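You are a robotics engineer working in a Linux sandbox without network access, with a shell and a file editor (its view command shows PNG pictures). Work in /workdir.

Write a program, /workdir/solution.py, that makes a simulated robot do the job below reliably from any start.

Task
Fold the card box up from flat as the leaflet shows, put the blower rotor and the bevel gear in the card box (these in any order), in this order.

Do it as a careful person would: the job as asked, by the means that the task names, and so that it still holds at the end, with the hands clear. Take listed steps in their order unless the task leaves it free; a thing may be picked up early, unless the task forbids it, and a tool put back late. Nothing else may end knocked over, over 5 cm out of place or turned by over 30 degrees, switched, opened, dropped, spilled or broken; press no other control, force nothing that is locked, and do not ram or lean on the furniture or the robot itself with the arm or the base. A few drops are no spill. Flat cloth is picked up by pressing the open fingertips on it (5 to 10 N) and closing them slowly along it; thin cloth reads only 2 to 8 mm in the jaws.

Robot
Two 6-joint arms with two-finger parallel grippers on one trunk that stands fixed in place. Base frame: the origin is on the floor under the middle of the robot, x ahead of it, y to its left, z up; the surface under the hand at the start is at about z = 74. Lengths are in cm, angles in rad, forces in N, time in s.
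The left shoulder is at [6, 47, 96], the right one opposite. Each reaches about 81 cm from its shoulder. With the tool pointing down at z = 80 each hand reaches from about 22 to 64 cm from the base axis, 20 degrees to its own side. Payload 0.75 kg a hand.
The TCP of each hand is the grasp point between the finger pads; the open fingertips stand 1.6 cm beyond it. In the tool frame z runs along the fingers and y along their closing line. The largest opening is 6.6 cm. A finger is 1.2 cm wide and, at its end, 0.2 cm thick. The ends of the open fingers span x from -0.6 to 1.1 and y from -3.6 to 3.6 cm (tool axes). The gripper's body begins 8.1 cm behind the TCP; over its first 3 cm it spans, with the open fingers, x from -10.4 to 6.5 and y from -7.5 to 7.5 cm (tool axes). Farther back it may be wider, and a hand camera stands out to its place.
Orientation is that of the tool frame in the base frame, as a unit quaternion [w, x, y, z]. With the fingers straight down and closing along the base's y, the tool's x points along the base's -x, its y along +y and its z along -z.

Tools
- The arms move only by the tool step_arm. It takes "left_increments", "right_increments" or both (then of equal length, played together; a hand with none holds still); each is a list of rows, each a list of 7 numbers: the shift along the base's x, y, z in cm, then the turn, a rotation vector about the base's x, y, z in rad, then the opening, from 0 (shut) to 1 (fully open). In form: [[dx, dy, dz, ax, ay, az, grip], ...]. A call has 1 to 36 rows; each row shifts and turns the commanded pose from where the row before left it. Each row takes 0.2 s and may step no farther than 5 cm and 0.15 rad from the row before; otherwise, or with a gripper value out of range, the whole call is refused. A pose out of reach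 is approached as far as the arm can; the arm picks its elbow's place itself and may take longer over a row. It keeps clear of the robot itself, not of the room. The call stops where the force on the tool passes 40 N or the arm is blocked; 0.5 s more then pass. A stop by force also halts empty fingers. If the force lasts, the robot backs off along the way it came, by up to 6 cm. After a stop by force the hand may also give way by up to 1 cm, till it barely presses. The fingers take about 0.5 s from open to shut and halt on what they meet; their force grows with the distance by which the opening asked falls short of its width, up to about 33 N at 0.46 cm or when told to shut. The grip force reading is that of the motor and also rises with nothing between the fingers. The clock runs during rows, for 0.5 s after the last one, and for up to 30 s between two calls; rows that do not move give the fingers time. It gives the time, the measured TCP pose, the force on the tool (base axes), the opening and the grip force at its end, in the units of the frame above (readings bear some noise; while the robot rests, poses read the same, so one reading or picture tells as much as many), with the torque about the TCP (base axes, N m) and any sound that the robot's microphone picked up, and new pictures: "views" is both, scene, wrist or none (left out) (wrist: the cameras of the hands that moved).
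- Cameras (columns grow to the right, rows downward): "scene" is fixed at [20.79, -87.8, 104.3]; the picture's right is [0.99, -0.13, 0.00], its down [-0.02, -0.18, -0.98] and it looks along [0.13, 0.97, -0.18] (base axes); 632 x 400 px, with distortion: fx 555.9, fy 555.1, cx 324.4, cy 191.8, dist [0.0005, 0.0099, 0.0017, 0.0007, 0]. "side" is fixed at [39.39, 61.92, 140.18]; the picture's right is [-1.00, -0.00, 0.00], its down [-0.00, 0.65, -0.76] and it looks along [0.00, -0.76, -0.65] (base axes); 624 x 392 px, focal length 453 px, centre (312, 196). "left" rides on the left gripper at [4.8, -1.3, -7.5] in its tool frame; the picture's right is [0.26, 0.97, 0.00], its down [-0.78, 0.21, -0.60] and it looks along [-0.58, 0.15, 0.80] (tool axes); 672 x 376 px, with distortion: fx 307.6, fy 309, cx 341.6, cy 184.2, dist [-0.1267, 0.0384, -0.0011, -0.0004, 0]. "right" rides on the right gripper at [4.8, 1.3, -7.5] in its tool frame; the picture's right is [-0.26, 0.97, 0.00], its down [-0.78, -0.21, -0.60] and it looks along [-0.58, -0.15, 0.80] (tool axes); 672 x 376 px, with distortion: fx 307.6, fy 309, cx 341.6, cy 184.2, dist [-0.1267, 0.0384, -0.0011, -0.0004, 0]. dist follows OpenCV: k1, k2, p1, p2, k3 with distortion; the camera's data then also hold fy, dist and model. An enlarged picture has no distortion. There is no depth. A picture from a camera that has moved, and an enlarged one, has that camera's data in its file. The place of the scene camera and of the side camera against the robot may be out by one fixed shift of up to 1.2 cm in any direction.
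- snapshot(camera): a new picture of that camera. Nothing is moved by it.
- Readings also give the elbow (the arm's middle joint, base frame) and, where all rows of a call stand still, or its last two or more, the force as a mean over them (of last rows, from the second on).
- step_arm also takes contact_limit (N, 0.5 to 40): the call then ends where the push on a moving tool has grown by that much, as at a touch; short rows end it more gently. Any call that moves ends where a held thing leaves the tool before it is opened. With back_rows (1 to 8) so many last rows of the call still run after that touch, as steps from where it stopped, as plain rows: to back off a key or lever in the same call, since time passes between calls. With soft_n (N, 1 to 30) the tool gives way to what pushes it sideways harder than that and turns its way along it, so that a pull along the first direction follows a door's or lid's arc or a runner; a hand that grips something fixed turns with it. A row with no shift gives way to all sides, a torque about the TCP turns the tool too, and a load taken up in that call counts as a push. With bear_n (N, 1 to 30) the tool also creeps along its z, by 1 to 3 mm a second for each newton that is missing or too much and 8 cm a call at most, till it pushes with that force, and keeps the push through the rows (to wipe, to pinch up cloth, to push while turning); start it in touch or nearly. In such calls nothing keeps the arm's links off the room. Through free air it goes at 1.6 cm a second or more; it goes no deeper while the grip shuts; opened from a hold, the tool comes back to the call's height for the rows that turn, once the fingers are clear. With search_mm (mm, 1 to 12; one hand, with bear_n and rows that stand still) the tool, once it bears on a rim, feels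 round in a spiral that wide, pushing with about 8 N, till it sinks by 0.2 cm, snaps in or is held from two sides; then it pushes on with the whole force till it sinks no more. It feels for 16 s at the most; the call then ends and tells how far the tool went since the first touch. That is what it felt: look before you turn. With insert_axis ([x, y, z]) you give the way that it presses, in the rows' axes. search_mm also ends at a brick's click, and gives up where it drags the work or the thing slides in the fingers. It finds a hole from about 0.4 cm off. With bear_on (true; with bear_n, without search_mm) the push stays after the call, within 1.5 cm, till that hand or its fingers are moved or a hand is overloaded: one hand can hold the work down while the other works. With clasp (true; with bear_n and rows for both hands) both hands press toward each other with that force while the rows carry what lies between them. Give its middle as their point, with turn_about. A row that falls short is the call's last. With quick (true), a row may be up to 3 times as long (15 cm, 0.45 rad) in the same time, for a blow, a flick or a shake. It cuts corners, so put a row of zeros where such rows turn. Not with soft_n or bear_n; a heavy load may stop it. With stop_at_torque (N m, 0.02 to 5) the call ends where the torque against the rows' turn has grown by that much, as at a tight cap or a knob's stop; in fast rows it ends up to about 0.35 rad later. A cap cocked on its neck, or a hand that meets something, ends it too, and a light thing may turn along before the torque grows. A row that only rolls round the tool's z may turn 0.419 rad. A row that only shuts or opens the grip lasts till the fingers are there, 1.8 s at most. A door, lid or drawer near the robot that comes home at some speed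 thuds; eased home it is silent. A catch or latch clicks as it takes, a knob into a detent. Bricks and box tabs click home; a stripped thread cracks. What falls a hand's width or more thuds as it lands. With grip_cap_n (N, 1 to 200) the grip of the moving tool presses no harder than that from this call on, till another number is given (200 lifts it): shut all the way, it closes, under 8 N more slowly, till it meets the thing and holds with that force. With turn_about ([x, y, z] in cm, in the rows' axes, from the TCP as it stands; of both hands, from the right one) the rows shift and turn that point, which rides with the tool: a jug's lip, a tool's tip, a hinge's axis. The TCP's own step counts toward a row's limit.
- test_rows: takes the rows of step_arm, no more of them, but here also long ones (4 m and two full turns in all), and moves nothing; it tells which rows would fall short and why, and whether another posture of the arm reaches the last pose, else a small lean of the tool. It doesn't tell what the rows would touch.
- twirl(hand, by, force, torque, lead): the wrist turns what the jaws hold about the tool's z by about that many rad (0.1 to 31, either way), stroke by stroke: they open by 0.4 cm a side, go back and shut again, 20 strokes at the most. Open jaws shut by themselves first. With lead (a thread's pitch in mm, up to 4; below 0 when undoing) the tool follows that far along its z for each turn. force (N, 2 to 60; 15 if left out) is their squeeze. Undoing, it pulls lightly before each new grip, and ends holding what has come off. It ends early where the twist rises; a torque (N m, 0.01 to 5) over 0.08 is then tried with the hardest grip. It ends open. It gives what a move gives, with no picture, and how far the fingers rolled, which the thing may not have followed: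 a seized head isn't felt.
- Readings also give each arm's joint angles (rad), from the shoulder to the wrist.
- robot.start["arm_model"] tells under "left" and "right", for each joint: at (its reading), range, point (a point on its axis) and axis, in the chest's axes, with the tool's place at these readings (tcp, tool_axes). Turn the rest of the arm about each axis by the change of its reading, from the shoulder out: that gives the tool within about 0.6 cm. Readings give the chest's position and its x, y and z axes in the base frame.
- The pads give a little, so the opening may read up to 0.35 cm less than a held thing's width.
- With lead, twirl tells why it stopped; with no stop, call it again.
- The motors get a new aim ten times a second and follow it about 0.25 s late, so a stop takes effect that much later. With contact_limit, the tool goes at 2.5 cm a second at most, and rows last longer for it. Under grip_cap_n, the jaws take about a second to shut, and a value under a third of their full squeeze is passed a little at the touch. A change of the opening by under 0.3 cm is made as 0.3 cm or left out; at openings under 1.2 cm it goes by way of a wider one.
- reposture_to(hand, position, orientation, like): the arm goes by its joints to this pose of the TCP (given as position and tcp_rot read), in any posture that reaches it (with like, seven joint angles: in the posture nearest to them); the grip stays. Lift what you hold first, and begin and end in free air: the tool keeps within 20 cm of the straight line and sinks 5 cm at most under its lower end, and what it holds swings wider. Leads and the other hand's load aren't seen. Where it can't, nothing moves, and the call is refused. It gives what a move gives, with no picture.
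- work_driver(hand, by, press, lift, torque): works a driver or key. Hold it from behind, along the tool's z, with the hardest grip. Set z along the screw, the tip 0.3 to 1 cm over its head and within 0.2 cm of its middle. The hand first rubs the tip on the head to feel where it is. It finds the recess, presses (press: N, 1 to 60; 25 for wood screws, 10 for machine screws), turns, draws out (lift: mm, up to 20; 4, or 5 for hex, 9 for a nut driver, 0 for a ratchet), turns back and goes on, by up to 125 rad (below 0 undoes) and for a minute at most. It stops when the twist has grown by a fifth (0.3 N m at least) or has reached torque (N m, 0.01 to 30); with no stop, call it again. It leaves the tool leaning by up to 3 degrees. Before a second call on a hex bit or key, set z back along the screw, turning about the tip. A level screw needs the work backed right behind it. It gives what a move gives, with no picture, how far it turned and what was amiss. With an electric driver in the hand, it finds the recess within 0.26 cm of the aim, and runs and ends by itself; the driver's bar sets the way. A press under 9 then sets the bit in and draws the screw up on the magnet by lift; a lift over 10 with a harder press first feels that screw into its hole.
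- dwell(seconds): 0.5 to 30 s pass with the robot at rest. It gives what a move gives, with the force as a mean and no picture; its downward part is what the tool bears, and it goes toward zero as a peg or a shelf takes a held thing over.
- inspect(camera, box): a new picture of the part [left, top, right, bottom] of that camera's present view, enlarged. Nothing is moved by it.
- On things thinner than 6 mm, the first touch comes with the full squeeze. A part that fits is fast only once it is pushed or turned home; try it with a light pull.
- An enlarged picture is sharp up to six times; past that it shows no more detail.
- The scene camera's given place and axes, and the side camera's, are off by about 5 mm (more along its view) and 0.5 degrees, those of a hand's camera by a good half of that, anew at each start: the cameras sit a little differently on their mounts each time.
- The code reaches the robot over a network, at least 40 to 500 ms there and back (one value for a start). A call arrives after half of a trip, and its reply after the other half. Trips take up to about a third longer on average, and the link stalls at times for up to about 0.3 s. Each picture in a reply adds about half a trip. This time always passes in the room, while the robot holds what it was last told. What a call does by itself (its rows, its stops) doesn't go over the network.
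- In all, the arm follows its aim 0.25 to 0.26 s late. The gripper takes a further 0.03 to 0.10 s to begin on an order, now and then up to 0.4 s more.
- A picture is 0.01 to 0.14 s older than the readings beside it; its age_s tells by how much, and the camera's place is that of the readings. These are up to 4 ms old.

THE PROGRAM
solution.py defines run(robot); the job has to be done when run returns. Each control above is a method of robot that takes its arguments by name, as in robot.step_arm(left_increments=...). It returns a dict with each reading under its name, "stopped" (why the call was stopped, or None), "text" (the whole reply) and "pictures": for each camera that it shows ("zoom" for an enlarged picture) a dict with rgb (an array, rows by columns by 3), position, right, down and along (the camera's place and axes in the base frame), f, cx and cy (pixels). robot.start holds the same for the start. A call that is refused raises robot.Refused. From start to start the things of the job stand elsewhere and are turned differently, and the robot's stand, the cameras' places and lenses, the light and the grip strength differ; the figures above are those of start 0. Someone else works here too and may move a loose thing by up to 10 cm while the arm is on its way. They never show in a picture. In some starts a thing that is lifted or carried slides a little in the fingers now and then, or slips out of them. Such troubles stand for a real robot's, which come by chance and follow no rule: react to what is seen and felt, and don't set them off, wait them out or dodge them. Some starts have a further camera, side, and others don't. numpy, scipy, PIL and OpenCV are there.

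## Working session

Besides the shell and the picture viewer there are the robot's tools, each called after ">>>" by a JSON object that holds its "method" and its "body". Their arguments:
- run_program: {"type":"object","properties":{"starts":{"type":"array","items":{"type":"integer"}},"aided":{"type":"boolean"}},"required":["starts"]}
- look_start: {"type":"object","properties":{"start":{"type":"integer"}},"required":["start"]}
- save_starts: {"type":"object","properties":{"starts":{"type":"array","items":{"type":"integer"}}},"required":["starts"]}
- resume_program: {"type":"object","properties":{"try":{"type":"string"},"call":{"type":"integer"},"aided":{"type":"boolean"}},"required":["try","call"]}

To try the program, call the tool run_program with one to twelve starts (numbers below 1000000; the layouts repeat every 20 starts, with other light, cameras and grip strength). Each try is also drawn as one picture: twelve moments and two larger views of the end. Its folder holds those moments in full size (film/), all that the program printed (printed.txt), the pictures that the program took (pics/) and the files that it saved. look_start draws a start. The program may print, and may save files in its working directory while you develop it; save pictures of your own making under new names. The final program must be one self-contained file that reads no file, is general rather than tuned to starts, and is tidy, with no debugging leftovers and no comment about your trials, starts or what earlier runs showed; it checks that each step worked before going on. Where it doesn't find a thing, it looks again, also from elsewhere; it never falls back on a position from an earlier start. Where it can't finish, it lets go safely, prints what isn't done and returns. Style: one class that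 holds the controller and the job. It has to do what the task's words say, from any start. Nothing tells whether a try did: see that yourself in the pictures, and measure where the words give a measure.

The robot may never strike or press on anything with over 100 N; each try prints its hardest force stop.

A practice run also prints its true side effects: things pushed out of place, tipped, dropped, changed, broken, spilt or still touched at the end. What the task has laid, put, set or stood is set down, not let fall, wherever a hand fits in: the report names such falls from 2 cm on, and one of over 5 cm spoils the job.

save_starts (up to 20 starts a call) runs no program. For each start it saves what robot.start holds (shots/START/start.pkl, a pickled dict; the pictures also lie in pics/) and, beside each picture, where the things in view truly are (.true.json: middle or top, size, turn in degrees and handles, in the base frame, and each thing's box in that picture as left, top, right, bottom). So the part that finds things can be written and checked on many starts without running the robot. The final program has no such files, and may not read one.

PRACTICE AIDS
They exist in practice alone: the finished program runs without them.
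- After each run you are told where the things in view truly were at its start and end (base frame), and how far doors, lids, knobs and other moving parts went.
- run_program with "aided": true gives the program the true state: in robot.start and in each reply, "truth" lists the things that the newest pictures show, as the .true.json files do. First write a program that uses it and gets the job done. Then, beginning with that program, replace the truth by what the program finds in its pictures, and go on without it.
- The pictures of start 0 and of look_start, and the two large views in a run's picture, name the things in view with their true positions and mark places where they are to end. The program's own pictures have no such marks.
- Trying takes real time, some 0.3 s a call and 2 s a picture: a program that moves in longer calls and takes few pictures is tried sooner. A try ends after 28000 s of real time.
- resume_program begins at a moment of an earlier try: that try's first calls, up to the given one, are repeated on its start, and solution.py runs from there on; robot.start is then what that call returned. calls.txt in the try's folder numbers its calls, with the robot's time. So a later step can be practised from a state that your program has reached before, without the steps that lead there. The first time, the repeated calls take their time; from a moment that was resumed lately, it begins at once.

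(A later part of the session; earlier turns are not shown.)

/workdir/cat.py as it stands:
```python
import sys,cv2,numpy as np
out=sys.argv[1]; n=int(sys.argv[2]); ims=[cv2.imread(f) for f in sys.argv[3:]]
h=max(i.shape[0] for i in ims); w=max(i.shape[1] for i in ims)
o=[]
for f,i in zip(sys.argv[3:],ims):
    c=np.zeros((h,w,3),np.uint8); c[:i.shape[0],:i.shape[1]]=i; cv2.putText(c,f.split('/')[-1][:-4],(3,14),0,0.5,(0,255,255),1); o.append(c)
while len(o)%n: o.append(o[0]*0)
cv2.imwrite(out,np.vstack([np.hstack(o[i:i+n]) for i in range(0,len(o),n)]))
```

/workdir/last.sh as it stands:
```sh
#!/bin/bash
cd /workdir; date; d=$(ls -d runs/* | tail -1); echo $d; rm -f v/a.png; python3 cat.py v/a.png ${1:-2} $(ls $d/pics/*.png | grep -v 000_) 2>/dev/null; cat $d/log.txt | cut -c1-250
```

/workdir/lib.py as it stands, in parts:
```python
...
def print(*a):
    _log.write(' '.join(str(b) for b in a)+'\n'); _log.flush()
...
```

>>> {"method": "run_program", "body": {"starts": [10], "aided": true}}

```text
start 10: the program ran to its end; ended at 8 s after 12 calls; force stops 0; side effects: none; picture: runs/020_start10/film.png
truly, at the start (base frame, cm): card box middle [35.0, 14.2, 74.1], turned -90.0 degrees; blower rotor middle [31.6, -16.5, 75.7], turned -112.0 degrees; card box inside top [35.4, 14.2, 74.3], turned -90.0 degrees; bevel gear middle [39.0, -19.6, 75.6], turned -112.0 degrees; card box left back ear middle [44.8, 27.6, 74.1], turned to 0.0 degrees (shut 90.0, open 0.0); card box left outer wall middle [35.1, 28.2, 74.1], turned to 0.0 degrees (shut 90.0, open 0.0); card box left wall top middle [35.1, 31.7, 74.1], turned to 0.0 degrees (shut 90.0, open 0.0); card box back wall middle [44.9, 14.2, 74.1], turned to 0.0 degrees (shut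 90.0, open 0.0); card box left inner wall middle [35.1, 35.1, 74.1], turned to 0.0 degrees (shut 90.0, open 0.0); card box right inner wall middle [35.0, -6.7, 74.1], turned to 0.0 degrees (shut 90.0, open 0.0); order tray middle [35.3, -18.0, 74.6], turned -112.0 degrees; card box right wall top middle [35.0, -3.3, 74.1], turned to 0.0 degrees (shut 90.0, open 0.0); card box right outer wall middle [35.0, 0.2, 74.1], turned to 0.0 degrees (shut 90.0, open 0.0); card box left front ear middle [25.4, 27.7, 74.1], turned to 0.0 degrees (shut 90.0, open 0.0); card box right front ear middle [25.3, 0.7, 74.1], turned to 0.0 degrees (shut 90.0, open 0.0); card box right back ear middle [44.7, 0.7, 74.1], turned to 0.0 degrees (shut 90.0, open 0.0)
truly, at the end (base frame, cm): card box middle [35.0, 14.2, 74.1], turned -90.0 degrees; blower rotor middle [31.6, -16.5, 75.7], turned -112.0 degrees; card box inside top [35.4, 14.2, 74.3], turned -90.0 degrees; bevel gear middle [39.0, -19.6, 75.6], turned -112.0 degrees; card box left outer wall middle [35.1, 28.2, 74.1], turned to 0.0 degrees (shut 90.0, open 0.0); card box left wall top middle [35.1, 31.7, 74.1], turned to 0.0 degrees (shut 90.0, open 0.0); card box left back ear middle [44.8, 27.6, 74.1], turned to 0.0 degrees (shut 90.0, open 0.0); card box left inner wall middle [35.1, 35.1, 74.1], turned to 0.0 degrees (shut 90.0, open 0.0); card box left front ear middle [25.4, 27.7, 74.1], turned to 0.0 degrees (shut 90.0, open 0.0); card box back wall middle [44.9, 14.2, 74.1], turned to 0.0 degrees (shut 90.0, open 0.0); card box right inner wall middle [35.0, -6.7, 74.1], turned to 0.0 degrees (shut 90.0, open 0.0); card box front wall middle [25.2, 14.2, 74.1], turned to 0.0 degrees (shut 90.0, open 0.0); order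 tray middle [35.3, -18.0, 74.6], turned -112.0 degrees; card box right wall top middle [35.0, -3.3, 74.1], turned to 0.0 degrees (shut 90.0, open 0.0); card box right outer wall middle [35.0, 0.2, 74.1], turned to 0.0 degrees (shut 90.0, open 0.0); card box right front ear middle [25.3, 0.7, 74.1], turned to 0.0 degrees (shut 90.0, open 0.0)
truly, parts that move: card box left back ear turns from 90 (shut) to 0 (open) degrees: 0 at the start, 0 to 0 on the way, 0 at the end; card box left outer wall turns from 90 (shut) to 0 (open) degrees: 0 at the start, 0 to 0 on the way, 0 at the end; card box left wall top turns from 90 (shut) to 0 (open) degrees: 0 at the start, 0 to 0 on the way, 0 at the end; card box back wall turns from 90 (shut) to 0 (open) degrees: 0 at the start, 0 to 0 on the way, 0 at the end; card box left inner wall turns from 90 (shut) to 0 (open) degrees: 0 at the start, 0 to 0 on the way, 0 at the end; card box right inner wall turns from 90 (shut) to 0 (open) degrees: 0 at the start, 0 to 0 on the way, 0 at the end; card box right wall top turns from 90 (shut) to 0 (open) degrees: 0 at the start, 0 to 0 on the way, 0 at the end; card box right outer wall turns from 90 (shut) to 0 (open) degrees: 0 at the start, 0 to 0 on the way, 0 at the end
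```

```bash
cd /workdir && ./last.sh 2; cat $(ls -d runs/* | tail -1)/log.txt | tail -2
```

```text
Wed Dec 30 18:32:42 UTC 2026
runs/020_start10
Traceback (most recent call last):
  File "solution.py", line 106, in run
    try: run_(robot)
         ~~~~^^^^^^^
  File "solution.py", line 102, in run_
    x.go(h,x.ctip(h),R,g); robot.dwell(seconds=1); r=x.snap(h); P.append(r['pictures'][h]); print(r['left_opening'])
                                                                                                  ~^^^^^^^^^^^^^^^^
KeyError: 'left_opening'

KeyError: 'left_opening'
```

View /workdir/v/a.png

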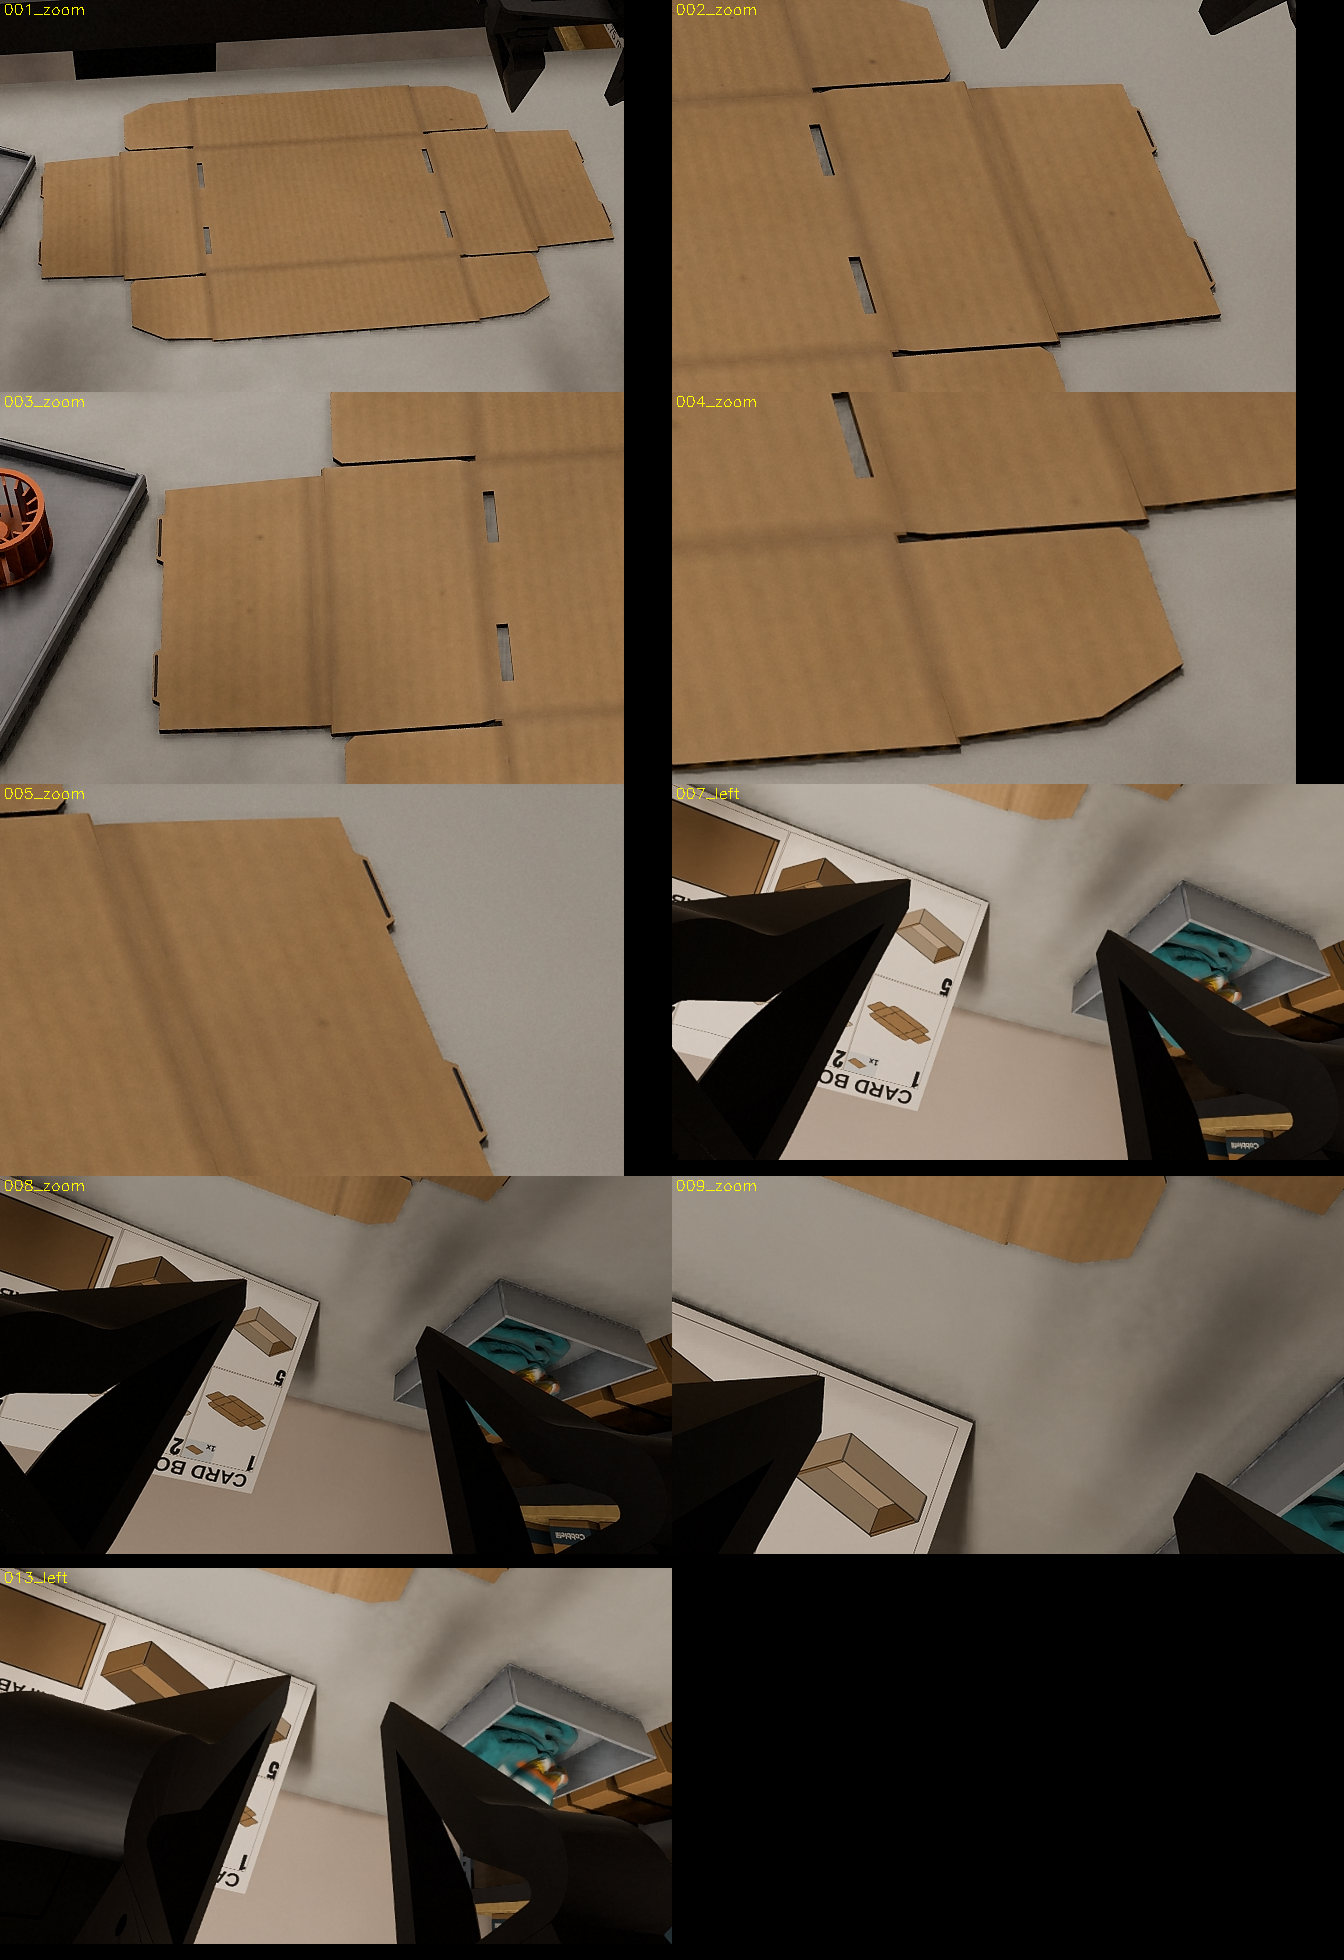

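```bash
cd /workdir && cat runs/020_start10/pics/002_zoom.json; cat runs/020_start10/pics/007_left.json; cat > rect.py <<'F'
import json,cv2,numpy as np
def load(f):
    j=json.load(open(f+'.json')); return j,cv2.imread(f+'.png')
j,im=load('runs/020_start10/pics/002_zoom'); print(j.keys())
F
python3 rect.py; python3 - <<'F'
import pickle
s=pickle.load(open('/workdir/shots/10/start.pkl','rb'))
print(s.keys()); print({k:v for k,v in s['pictures']['left'].items() if k!='rgb'})
F
```

```text
{"position": [90.5, 0.2, 146.62], "right": [0.0891, 0.996, 0.0], "down": [0.7209, -0.0645, -0.69], "along": [-0.6873, 0.0615, -0.7238], "f": 2256.4, "cx": -317.1, "cy": 0.0, "age_s": 0.099}{"position": [29.93, 25.01, 102.16], "right": [-0.232, 0.9671, -0.1047], "down": [0.4523, 0.2025, 0.8686], "along": [0.8612, 0.1542, -0.4844], "f": 307.6, "cx": 341.6, "cy": 184.2, "fy": 309.0, "dist": [-0.1267, 0.0384, -0.0011, -0.0004, 0], "model": "radial", "age_s": 0.019}dict_keys(['position', 'right', 'down', 'along', 'f', 'cx', 'cy', 'age_s'])
dict_keys(['stopped', 'text', 'time_s', 'left_position', 'left_tcp_rot', 'left_ft_force', 'left_ft_torque', 'left_opening', 'left_grasp_force', 'left_joint angles', 'left_elbow', 'right_position', 'right_tcp_rot', 'right_ft_force', 'right_ft_torque', 'right_opening', 'right_grasp_force', 'right_joint angles', 'right_elbow', 'chest position', 'chest axes', 'pictures', 'arm_model'])
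{'position': array([ 40.99,  25.55, 105.17]), 'right': array([-0.2511,  0.9678,  0.0147]), 'down': array([0.7893, 0.196 , 0.5818]), 'along': array([ 0.5602,  0.1577, -0.8132]), 'f': 307.6, 'cx': 341.6, 'cy': 184.2, 'fy': 309.0, 'dist': array([-0.1267,  0.0384, -0.0011, -0.0004,  0.    ]), 'model': 'radial', 'age_s': 0.022}
```

```bash
cd /workdir && cat > rect.py <<'F'
import json,cv2,numpy as np
def load(f):
    j=json.load(open(f+'.json')); return j,cv2.imread(f+'.png')
def rect(f,u0,u1,v0,v1,S):
    j,im=load(f); U,V=np.meshgrid(np.arange(u0,u1,1/S),np.arange(v0,v1,1/S))
    P=np.stack([35.05+V,14.2+U,U*0+74.3],-1)-j['position']; z=P@j['along']
    return cv2.remap(im,np.float32(j['cx']+j['f']*(P@j['right'])/z),np.float32(j['cy']+j['f']*(P@j['down'])/z),cv2.INTER_LINEAR)
S=40
a=rect('runs/020_start10/pics/002_zoom',7,26,-9,14,S); b=rect('runs/020_start10/pics/004_zoom',7,20,-9,14,S)
for o in(a,b):
  for u in range(7,26): cv2.line(o,((u-7)*S,0),((u-7)*S,8),(255,0,0)); cv2.putText(o,str(u),((u-7)*S,20),0,.35,(255,0,0))
  for v in range(-9,14): cv2.line(o,(0,(v+9)*S),(8,(v+9)*S),(255,0,0)); cv2.putText(o,str(v),(10,(v+9)*S),0,.35,(255,0,0))
cv2.imwrite('v/a.png',np.hstack([a,b]))
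c=rect('runs/020_start10/pics/001_zoom',-26,26,-15,15,25); cv2.imwrite('v/b.png',c)
F
python3 rect.py
```

```text
(no output)
```

View /workdir/v/a.png

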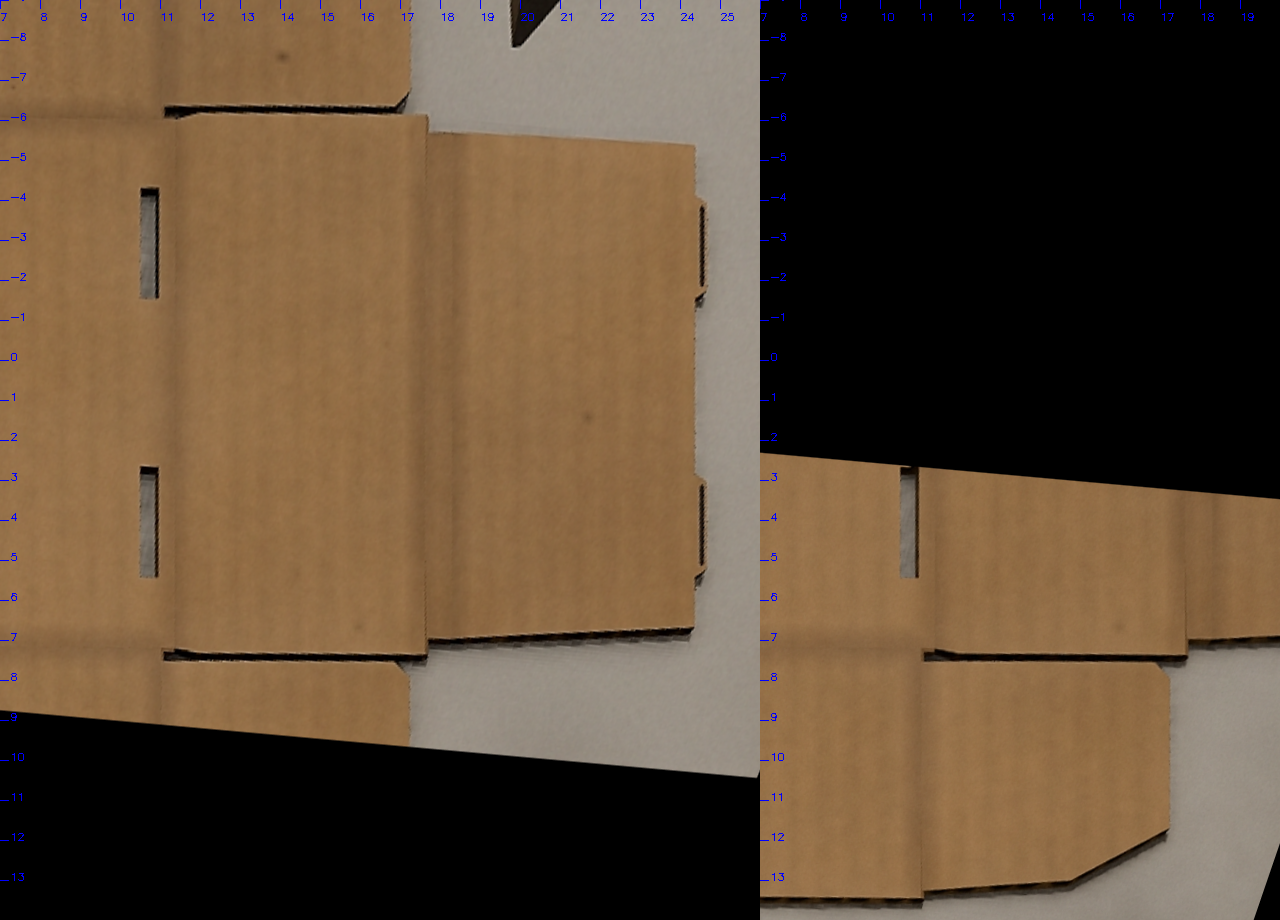

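View /workdir/v/b.png

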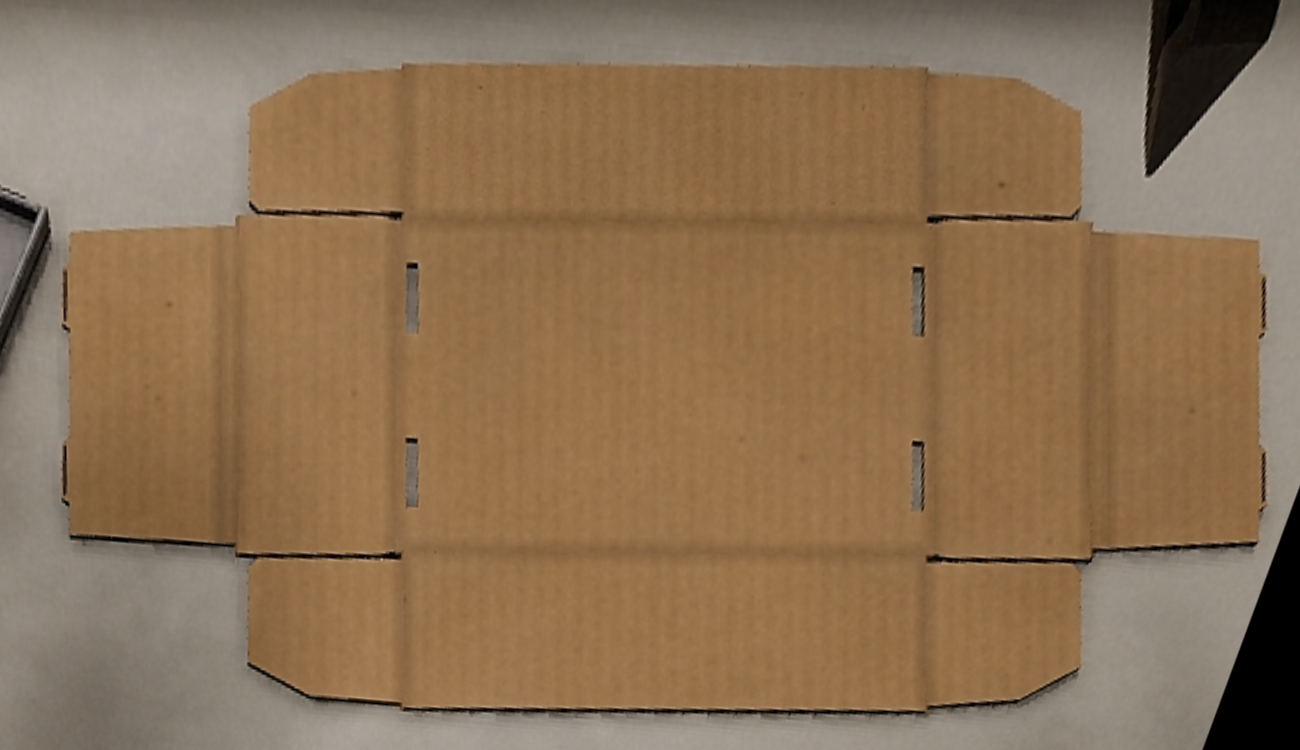

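```bash
cd /workdir && cat > fing.py <<'F'
import pickle,numpy as np,cv2,json
from scipy.spatial.transform import Rotation as Ro
def Rq(q): return Ro.from_quat([q[1],q[2],q[3],q[0]]).as_matrix()
np.set_printoptions(precision=2,suppress=True,linewidth=200)
ims=[]
for i in range(20):
  s=pickle.load(open(f'shots/{i}/start.pkl','rb'))
  o=[]
  for h in('left','right'):
    c=s['pictures'][h]; R=Rq(s[h+'_tcp_rot']); p=np.array(s[h+'_position'])
    o+=[R.T@(c['position']-p),R.T@c['along'],c['f'],c['rgb'].shape[:2],s[h+'_opening']]
    if i in(1,6,12): ims.append(np.clip(255*(c['rgb'][:,:,::-1]/255.)**.5,0,255).astype(np.uint8))
  if i<8: print(i,*o,list(s['pictures']))
cv2.imwrite('v/a.png',np.vstack([np.hstack(ims[i:i+2]) for i in(0,2,4)]))
F
python3 fing.py
```

```text
0 [ 4.74 -1.3  -7.46] [-0.58  0.15  0.8 ] 307.6 (376, 672) 6.59 [ 4.72  1.18 -7.5 ] [-0.58 -0.15  0.8 ] 307.6 (376, 672) 6.59 ['scene', 'right', 'left', 'side']
1 [ 4.92 -1.23 -7.47] [-0.58  0.15  0.8 ] 307.6 (376, 672) 6.59 [ 4.89  1.44 -7.53] [-0.58 -0.15  0.8 ] 307.6 (376, 672) 6.59 ['scene', 'right', 'left', 'side']
2 [ 4.89 -1.21 -7.48] [-0.58  0.15  0.8 ] 307.6 (376, 672) 6.61 [ 4.88  1.38 -7.52] [-0.58 -0.15  0.8 ] 307.6 (376, 672) 6.61 ['scene', 'right', 'left', 'side']
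3 [ 4.81 -1.38 -7.46] [-0.58  0.15  0.8 ] 307.6 (376, 672) 6.6 [ 4.85  1.12 -7.43] [-0.58 -0.15  0.8 ] 307.6 (376, 672) 6.6 ['scene', 'right', 'left', 'side']
4 [ 4.93 -1.32 -7.49] [-0.58  0.15  0.8 ] 307.6 (376, 672) 6.6 [ 5.    1.32 -7.52] [-0.58 -0.15  0.8 ] 307.6 (376, 672) 6.6 ['scene', 'right', 'left', 'side']
5 [ 4.72 -1.29 -7.47] [-0.58  0.15  0.8 ] 307.6 (376, 672) 6.6 [ 4.75  1.12 -7.54] [-0.58 -0.15  0.8 ] 307.6 (376, 672) 6.6 ['scene', 'right', 'left', 'side']
6 [ 4.74 -1.16 -7.47] [-0.58  0.15  0.8 ] 307.6 (376, 672) 6.61 [ 4.65  1.35 -7.54] [-0.58 -0.15  0.8 ] 307.6 (376, 672) 6.61 ['scene', 'right', 'left', 'side']
7 [ 4.9  -1.25 -7.44] [-0.58  0.15  0.8 ] 307.6 (376, 672) 6.59 [ 4.95  1.33 -7.51] [-0.58 -0.15  0.8 ] 307.6 (376, 672) 6.59 ['scene', 'right', 'left', 'side']
```

View /workdir/v/a.png

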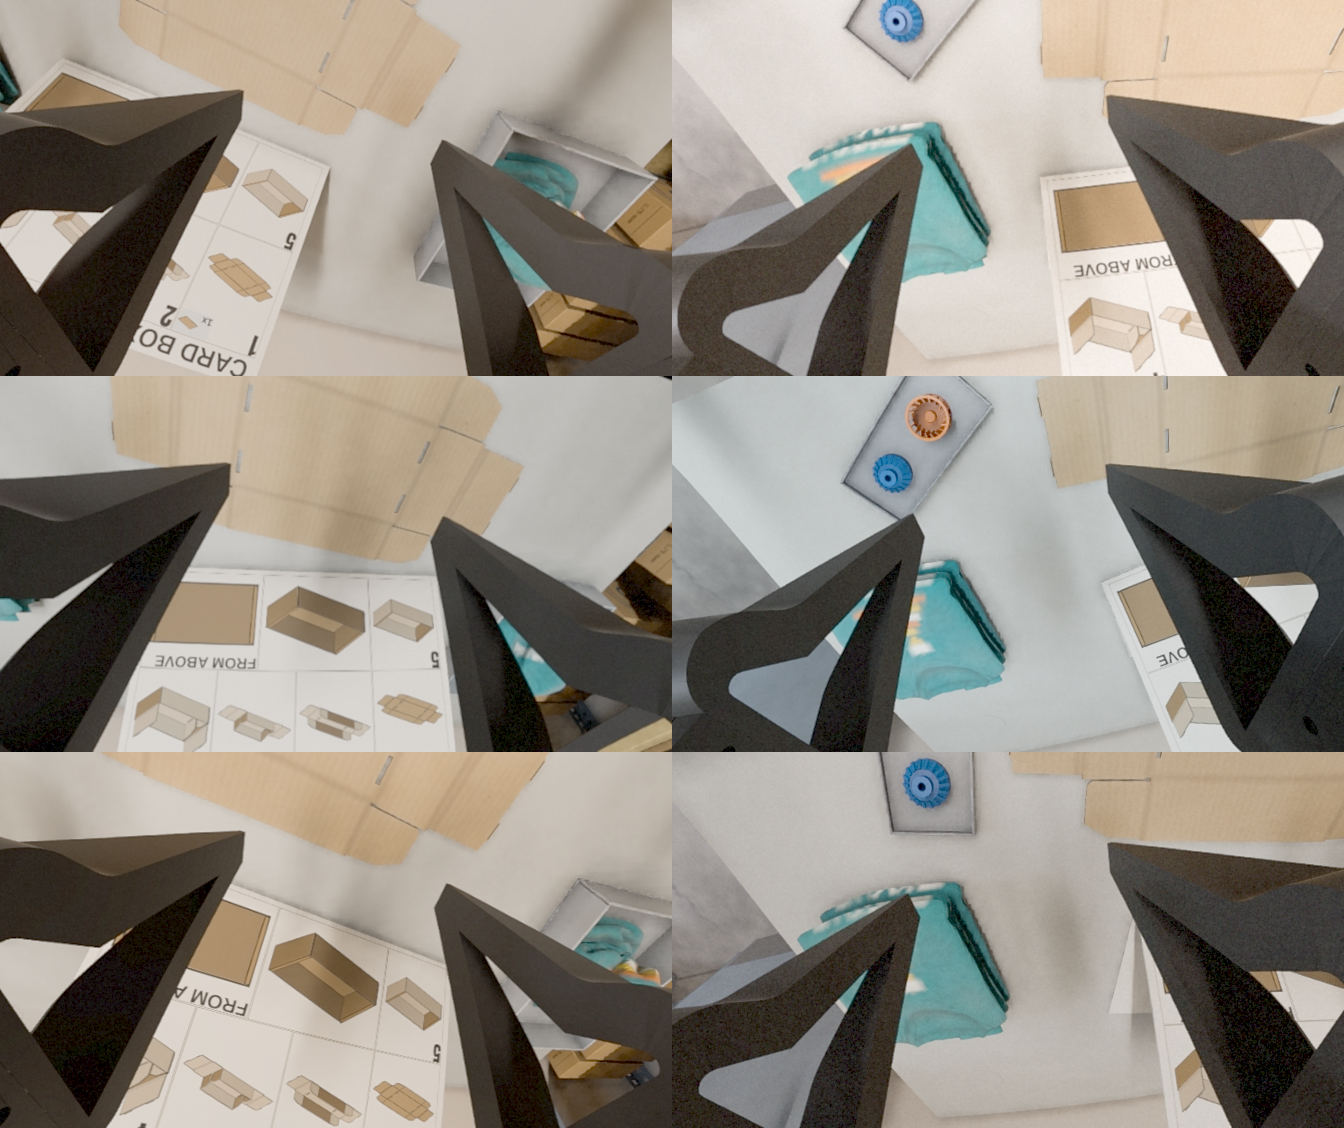

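```bash
cd /workdir && cat > fing.py <<'F'
import pickle,numpy as np,cv2,json
from scipy.spatial.transform import Rotation as Ro
def Rq(q): return Ro.from_quat([q[1],q[2],q[3],q[0]]).as_matrix()
np.set_printoptions(precision=2,suppress=True,linewidth=200)
out=[]
for i in range(20):
  s=pickle.load(open(f'shots/{i}/start.pkl','rb'))
  for h,m in(('left',1),('right',-1)):
    c=s['pictures'][h]; R=Rq(s[h+'_tcp_rot']); Rc=R.T@np.c_[c['right'],c['down'],c['along']]; C=np.array([4.8,-1.3*m,-7.5])
    K=np.array([[c['f'],0,c['cx']],[0,c['fy'],c['cy']],[0,0,1]])
    im=cv2.undistort(c['rgb'],K,c['dist']); g=cv2.GaussianBlur(im.max(2).astype(np.float32),(0,0),.8)
    row=[]
    for side in(-1,1):
        def pr(P): q=(np.array(P)-C)@Rc; return (K@q/q[2])[:2]
        t=pr([0,3.3*side,1.6]); m2=np.zeros(g.shape,np.uint8); cv2.circle(m2,tuple(int(v) for v in t),70,1,-1)
        thr=(np.percentile(g[m2>0],10)+np.percentile(g[m2>0],75))/2-10
        b=((g<thr)&(m2>0)).astype(np.uint8)
        cn=max(cv2.findContours(b,cv2.RETR_EXTERNAL,cv2.CHAIN_APPROX_NONE)[0],key=cv2.contourArea)
        ap=cv2.approxPolyDP(cn,2,True)[:,0]; ap=ap[np.linalg.norm(ap-t,axis=1)<35]; ap=ap[np.argsort(ap[:,1])]
        if len(ap)!=2: row=None; break
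        for p in ap:
            d=Rc@np.linalg.inv(K)@[*p,1]; row+=list((C+d*(1.6-C[2])/d[2])[:2])
    if row: out.append([m]+row)
out=np.array(out)
for m in(1,-1): o=out[out[:,0]==m][:,1:]; print(len(o),o.mean(0),o.std(0)); print(o[:6])
s=pickle.load(open('shots/1/start.pkl','rb')); c=s['pictures']['left']; R=Rq(s['left_tcp_rot']); Rc=R.T@np.c_[c['right'],c['down'],c['along']]; C=np.array([4.8,-1.3,-7.5]); print(Rc)
K=np.array([[c['f'],0,c['cx']],[0,c['fy'],c['cy']],[0,0,1]])
def ray(p): return Rc@[*cv2.undistortPoints(np.float32([[p]]),K,c['dist'])[0,0],1]
for p,y in(((242,118),-3.3),((170,243),-3.3),((95,376),-3.3),((432,165),3.3),((466,376),3.3),((442,141),3.3),((490,376),3.3),((225,118),-3.3),((110,290),-3.3)):
    d=ray(p); print(p,C+d*(y-C[1])/d[1])
for p in((0,112),(120,101),(575,238),(672,252)):
    d=ray(p); print(p,[C+d*(z-C[2])/d[2] for z in(-1,-2,-3,-4)])
F
python3 fing.py
```

```text
10 [ 0.83 -3.51 -0.17 -3.46  0.8   3.26 -0.14  3.27] [0.09 0.16 0.08 0.16 0.1  0.19 0.13 0.19]
[[ 0.93 -3.44 -0.02 -3.38  0.88  3.24  0.03  3.24]
 [ 0.82 -3.76 -0.15 -3.68  0.83  2.94 -0.07  2.91]
 [ 0.8  -3.46 -0.2  -3.4   0.79  3.44 -0.25  3.45]
 [ 0.87 -3.23 -0.12 -3.15  0.81  3.44 -0.22  3.48]
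 [ 0.66 -3.4  -0.29 -3.37  0.65  3.25 -0.28  3.23]
 [ 0.75 -3.73 -0.24 -3.68  0.75  2.99 -0.27  3.04]]
2 [ 0.59 -3.25 -0.37 -3.29  0.64  3.49 -0.31  3.4 ] [0.16 0.25 0.2  0.17 0.1  0.15 0.03 0.15]
[[ 0.43 -3.01 -0.57 -3.11  0.54  3.34 -0.34  3.25]
 [ 0.76 -3.5  -0.17 -3.46  0.74  3.63 -0.29  3.55]]
[[ 0.25 -0.78 -0.58]
 [ 0.97  0.2   0.15]
 [-0.   -0.6   0.8 ]]
(242, 118) [ 0.11 -3.3   1.39]
(170, 243) [ 0.03 -3.3  -3.79]
(95, 376) [ 0.07 -3.3  -6.12]
(432, 165) [-0.06  3.3   1.52]
(466, 376) [-1.59  3.3  -4.88]
(442, 141) [0.85 3.3  1.66]
(490, 376) [-0.79  3.3  -5.18]
(225, 118) [ 1.   -3.3  -0.49]
(110, 290) [ 0.96 -3.3  -5.42]
(0, 112) [array([ 0.11, -8.73, -1.  ]), array([ 0.83, -7.59, -2.  ]), array([ 1.55, -6.44, -3.  ]), array([ 2.27, -5.3 , -4.  ])]
(120, 101) [array([ 1.13, -5.64, -1.  ]), array([ 1.69, -4.98, -2.  ]), array([ 2.26, -4.31, -3.  ]), array([ 2.82, -3.64, -4.  ])]
(575, 238) [array([-0.06,  7.97, -1.  ]), array([ 0.69,  6.54, -2.  ]), array([ 1.43,  5.12, -3.  ]), array([ 2.18,  3.69, -4.  ])]
(672, 252) [array([ 0.19, 12.29, -1.  ]), array([ 0.9, 10.2, -2. ]), array([ 1.61,  8.11, -3.  ]), array([ 2.32,  6.02, -4.  ])]
```

```bash
cd /workdir && cat > fing.py <<'F'
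import pickle,numpy as np,cv2,json,itertools
from scipy.spatial.transform import Rotation as Ro
from scipy.optimize import minimize
from scipy.ndimage import map_coordinates
def Rq(q): return Ro.from_quat([q[1],q[2],q[3],q[0]]).as_matrix()
np.set_printoptions(precision=2,suppress=True,linewidth=200)
D=[]
for i in range(20):
  s=pickle.load(open(f'shots/{i}/start.pkl','rb'))
  for h,m in(('left',1),('right',-1)):
    c=s['pictures'][h]; R=Rq(s[h+'_tcp_rot']); Rc=R.T@np.c_[c['right'],c['down'],c['along']]; C=np.array([4.8,-1.3*m,-7.5])
    K=np.array([[c['f'],0,c['cx']],[0,c['fy'],c['cy']],[0,0,1]])
    im=cv2.undistort(c['rgb'],K,c['dist']); g=cv2.GaussianBlur(np.minimum(im.max(2),110).astype(np.float32),(0,0),1.0)
    D.append((g,K,Rc,C,m,R.T@(c['position']-s[h+'_position'])-C,im))
t=np.linspace(.1,.9,8)[:,None]
def segs(w):
    x0,x1,k,kk,m,th=w; S=[]
    for s in(-1,1):
        y=3.3*s
        S+=[((x0,y,1.6),(x1,y,1.6)),((x0,y,1.6),(x0-k*3.5,y,-1.9)),((x1,y+s*th,1.6),(x1+kk*3,y+s*(th+m*3),-1.4))]
    return np.array(S)
def score(d,S,offs):
    g,K,Rc,C,m=d[:5]
    q=(S[None]-(C+offs)[:,None,None])@Rc@K.T; q=q[...,:2]/q[...,2:]
    a,b=q[:,:,0],q[:,:,1]; n=(b-a)[...,::-1]*[1,-1]; n/=np.linalg.norm(n,axis=-1,keepdims=True)
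    cen=q.reshape(len(offs),2,6,2).mean(2).repeat(3,1); n*=np.sign((((a+b)/2-cen)*n).sum(-1,keepdims=True))
    p=a[:,:,None]+(b-a)[:,:,None]*t; f=lambda p: map_coordinates(g,[p[...,1],p[...,0]],order=1,mode='nearest')
    return (f(p+1.2*n[:,:,None])-f(p-1.2*n[:,:,None])).mean((1,2))
G=np.array(list(itertools.product(np.arange(-6,7),repeat=3)))
w=np.array([-.25,.85,.2,.2,.4,.1]); O=np.zeros((40,3))
for it in range(4):
    S=segs(w)
    for i,d in enumerate(D):
        o=np.zeros(3)
        for st in(.11,.025): o=(o+G*st)[score(d,S,o+G*st).argmax()]
        O[i]=o
    print(w,O[::2].mean(0),O[1::2].mean(0),O.std(0),np.mean([score(d,S,o[None]) for d,o in zip(D,O)]))
    mu=O.mean(0)*[1,0,1]; O-=mu; w[:2]-=mu[0]
    w=minimize(lambda w:-np.mean([score(d,segs(w),o[None]) for d,o in zip(D,O)]),w,method='Powell',options=dict(maxfev=500)).x
print(np.c_[O,[d[5] for d in D],[score(d,S,o[None])[0] for d,o in zip(D,O)]][:16])
ims=[]
for d,o in list(zip(D,O))[:6]:
    im=np.clip(255*(d[6][:,:,::-1]/255.)**.5,0,255).astype(np.uint8).copy(); q=(segs(w)-d[3]-o)@d[2]@d[1].T; q=q[...,:2]/q[...,2:]
    for a,b in q: cv2.line(im,tuple(np.int32(a*16)),tuple(np.int32(b*16)),(0,0,255),1,cv2.LINE_AA,4)
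    ims.append(im[50:280,100:560])
cv2.imwrite('v/a.png',np.vstack([np.hstack(ims[i:i+2]) for i in(0,2,4)]))
F
time python3 fing.py
```

```text
[-0.25  0.85  0.2   0.2   0.4   0.1 ] [-0.11  0.13  0.16] [-0.03 -0.02  0.04] [0.24 0.17 0.31] 41.334938
[-0.08  0.85  0.21  0.21  0.41  0.11] [-0.05  0.14  0.11] [ 0.03 -0.02 -0.02] [0.24 0.18 0.3 ] 45.661476
[-0.07  0.86  0.21  0.21  0.4   0.1 ] [-0.04  0.14  0.1 ] [ 0.02 -0.02 -0.02] [0.24 0.18 0.3 ] 45.54607
[-0.08  0.86  0.2   0.21  0.4   0.1 ] [-0.04  0.15  0.09] [ 0.02 -0.02 -0.02] [0.24 0.18 0.3 ] 45.472034
[[ 0.29  0.16 -0.22 -0.06 -0.    0.04 52.7 ]
 [-0.21  0.22  0.32 -0.08 -0.12 -0.   33.62]
 [-0.07  0.11 -0.    0.12  0.07  0.03 40.81]
 [ 0.07  0.06 -0.1   0.09  0.14 -0.03 39.3 ]
 [ 0.01  0.41 -0.01  0.09  0.09  0.02 47.35]
 [-0.1  -0.33  0.23  0.08  0.08 -0.02 45.5 ]
 [-0.43  0.27  0.59  0.01 -0.08  0.04 46.72]
 [ 0.56 -0.08 -0.56  0.05 -0.18  0.07 41.94]
 [ 0.23  0.14 -0.2   0.13 -0.02  0.01 40.89]
 [ 0.5   0.   -0.55  0.2   0.02 -0.02 44.43]
 [-0.07  0.06  0.25 -0.08  0.01  0.03 47.1 ]
 [-0.1  -0.14  0.48 -0.05 -0.18 -0.04 43.46]
 [-0.32  0.38  0.54 -0.06  0.14  0.03 50.51]
 [-0.05  0.03 -0.36 -0.15  0.05 -0.04 46.29]
 [ 0.04 -0.11 -0.11  0.1   0.05  0.06 46.18]
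 [ 0.15 -0.06 -0.19  0.15  0.03 -0.01 44.36]]
real	0m7.477s
user	0m7.298s
sys	0m0.395s
```

View /workdir/v/a.png

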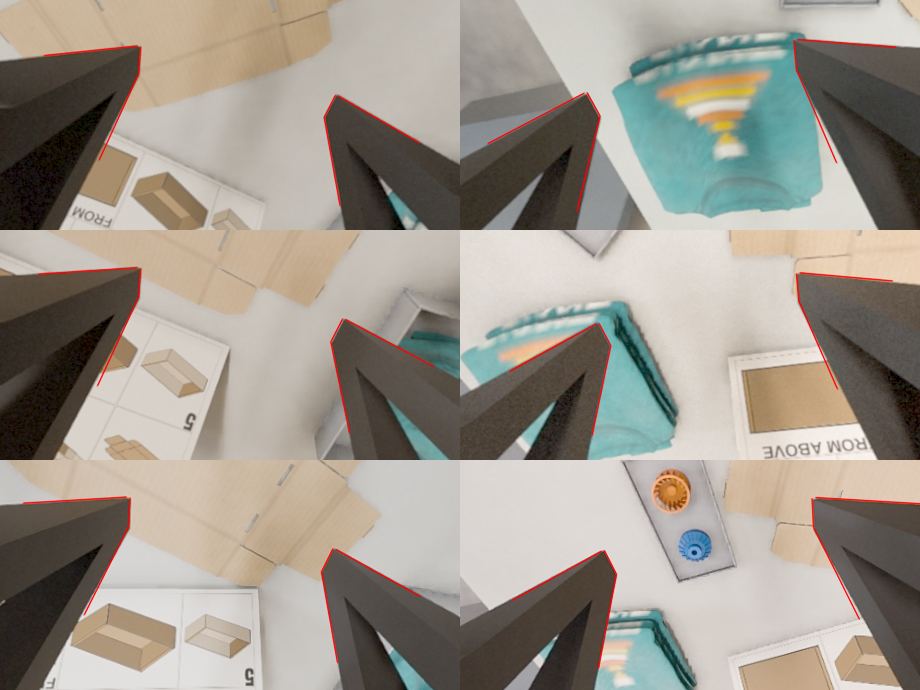

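```bash
cd /workdir && sed -i 's/x0,x1,k,kk,m,th=w/x0,x1,k,kk,m,th,r,oo=w/; s/y=3.3\*s/y=(3.3)*s/; s/(x0-k\*3.5,y,-1.9)/(x0-k*3.5,y+s*r*3.5,-1.9)/; s/w=np.array(\[-.25,.85,.2,.2,.4,.1\])/w=np.array([-.08,.85,.2,.2,.4,.1,.03,0])/' fing.py && python3 fing.py | head -4
```

```text
[-0.08  0.85  0.2   0.2   0.4   0.1   0.03  0.  ] [-0.05  0.14  0.04] [ 0.01 -0.02 -0.06] [0.25 0.17 0.32] 43.544525
[-0.18  0.87  0.25  0.21  0.41  0.04  0.06  0.  ] [-0.05  0.13  0.1 ] [ 0.02 -0.02 -0.03] [0.24 0.18 0.3 ] 49.769367
[-0.11  0.86  0.33  0.21  0.41  0.08  0.08  0.  ] [-0.04  0.13  0.1 ] [ 0.03 -0.01 -0.04] [0.24 0.17 0.31] 50.858406
[-0.11  0.86  0.33  0.21  0.41  0.08  0.08  0.  ] [-0.04  0.13  0.09] [ 0.03 -0.01 -0.04] [0.24 0.18 0.3 ] 51.234154
```

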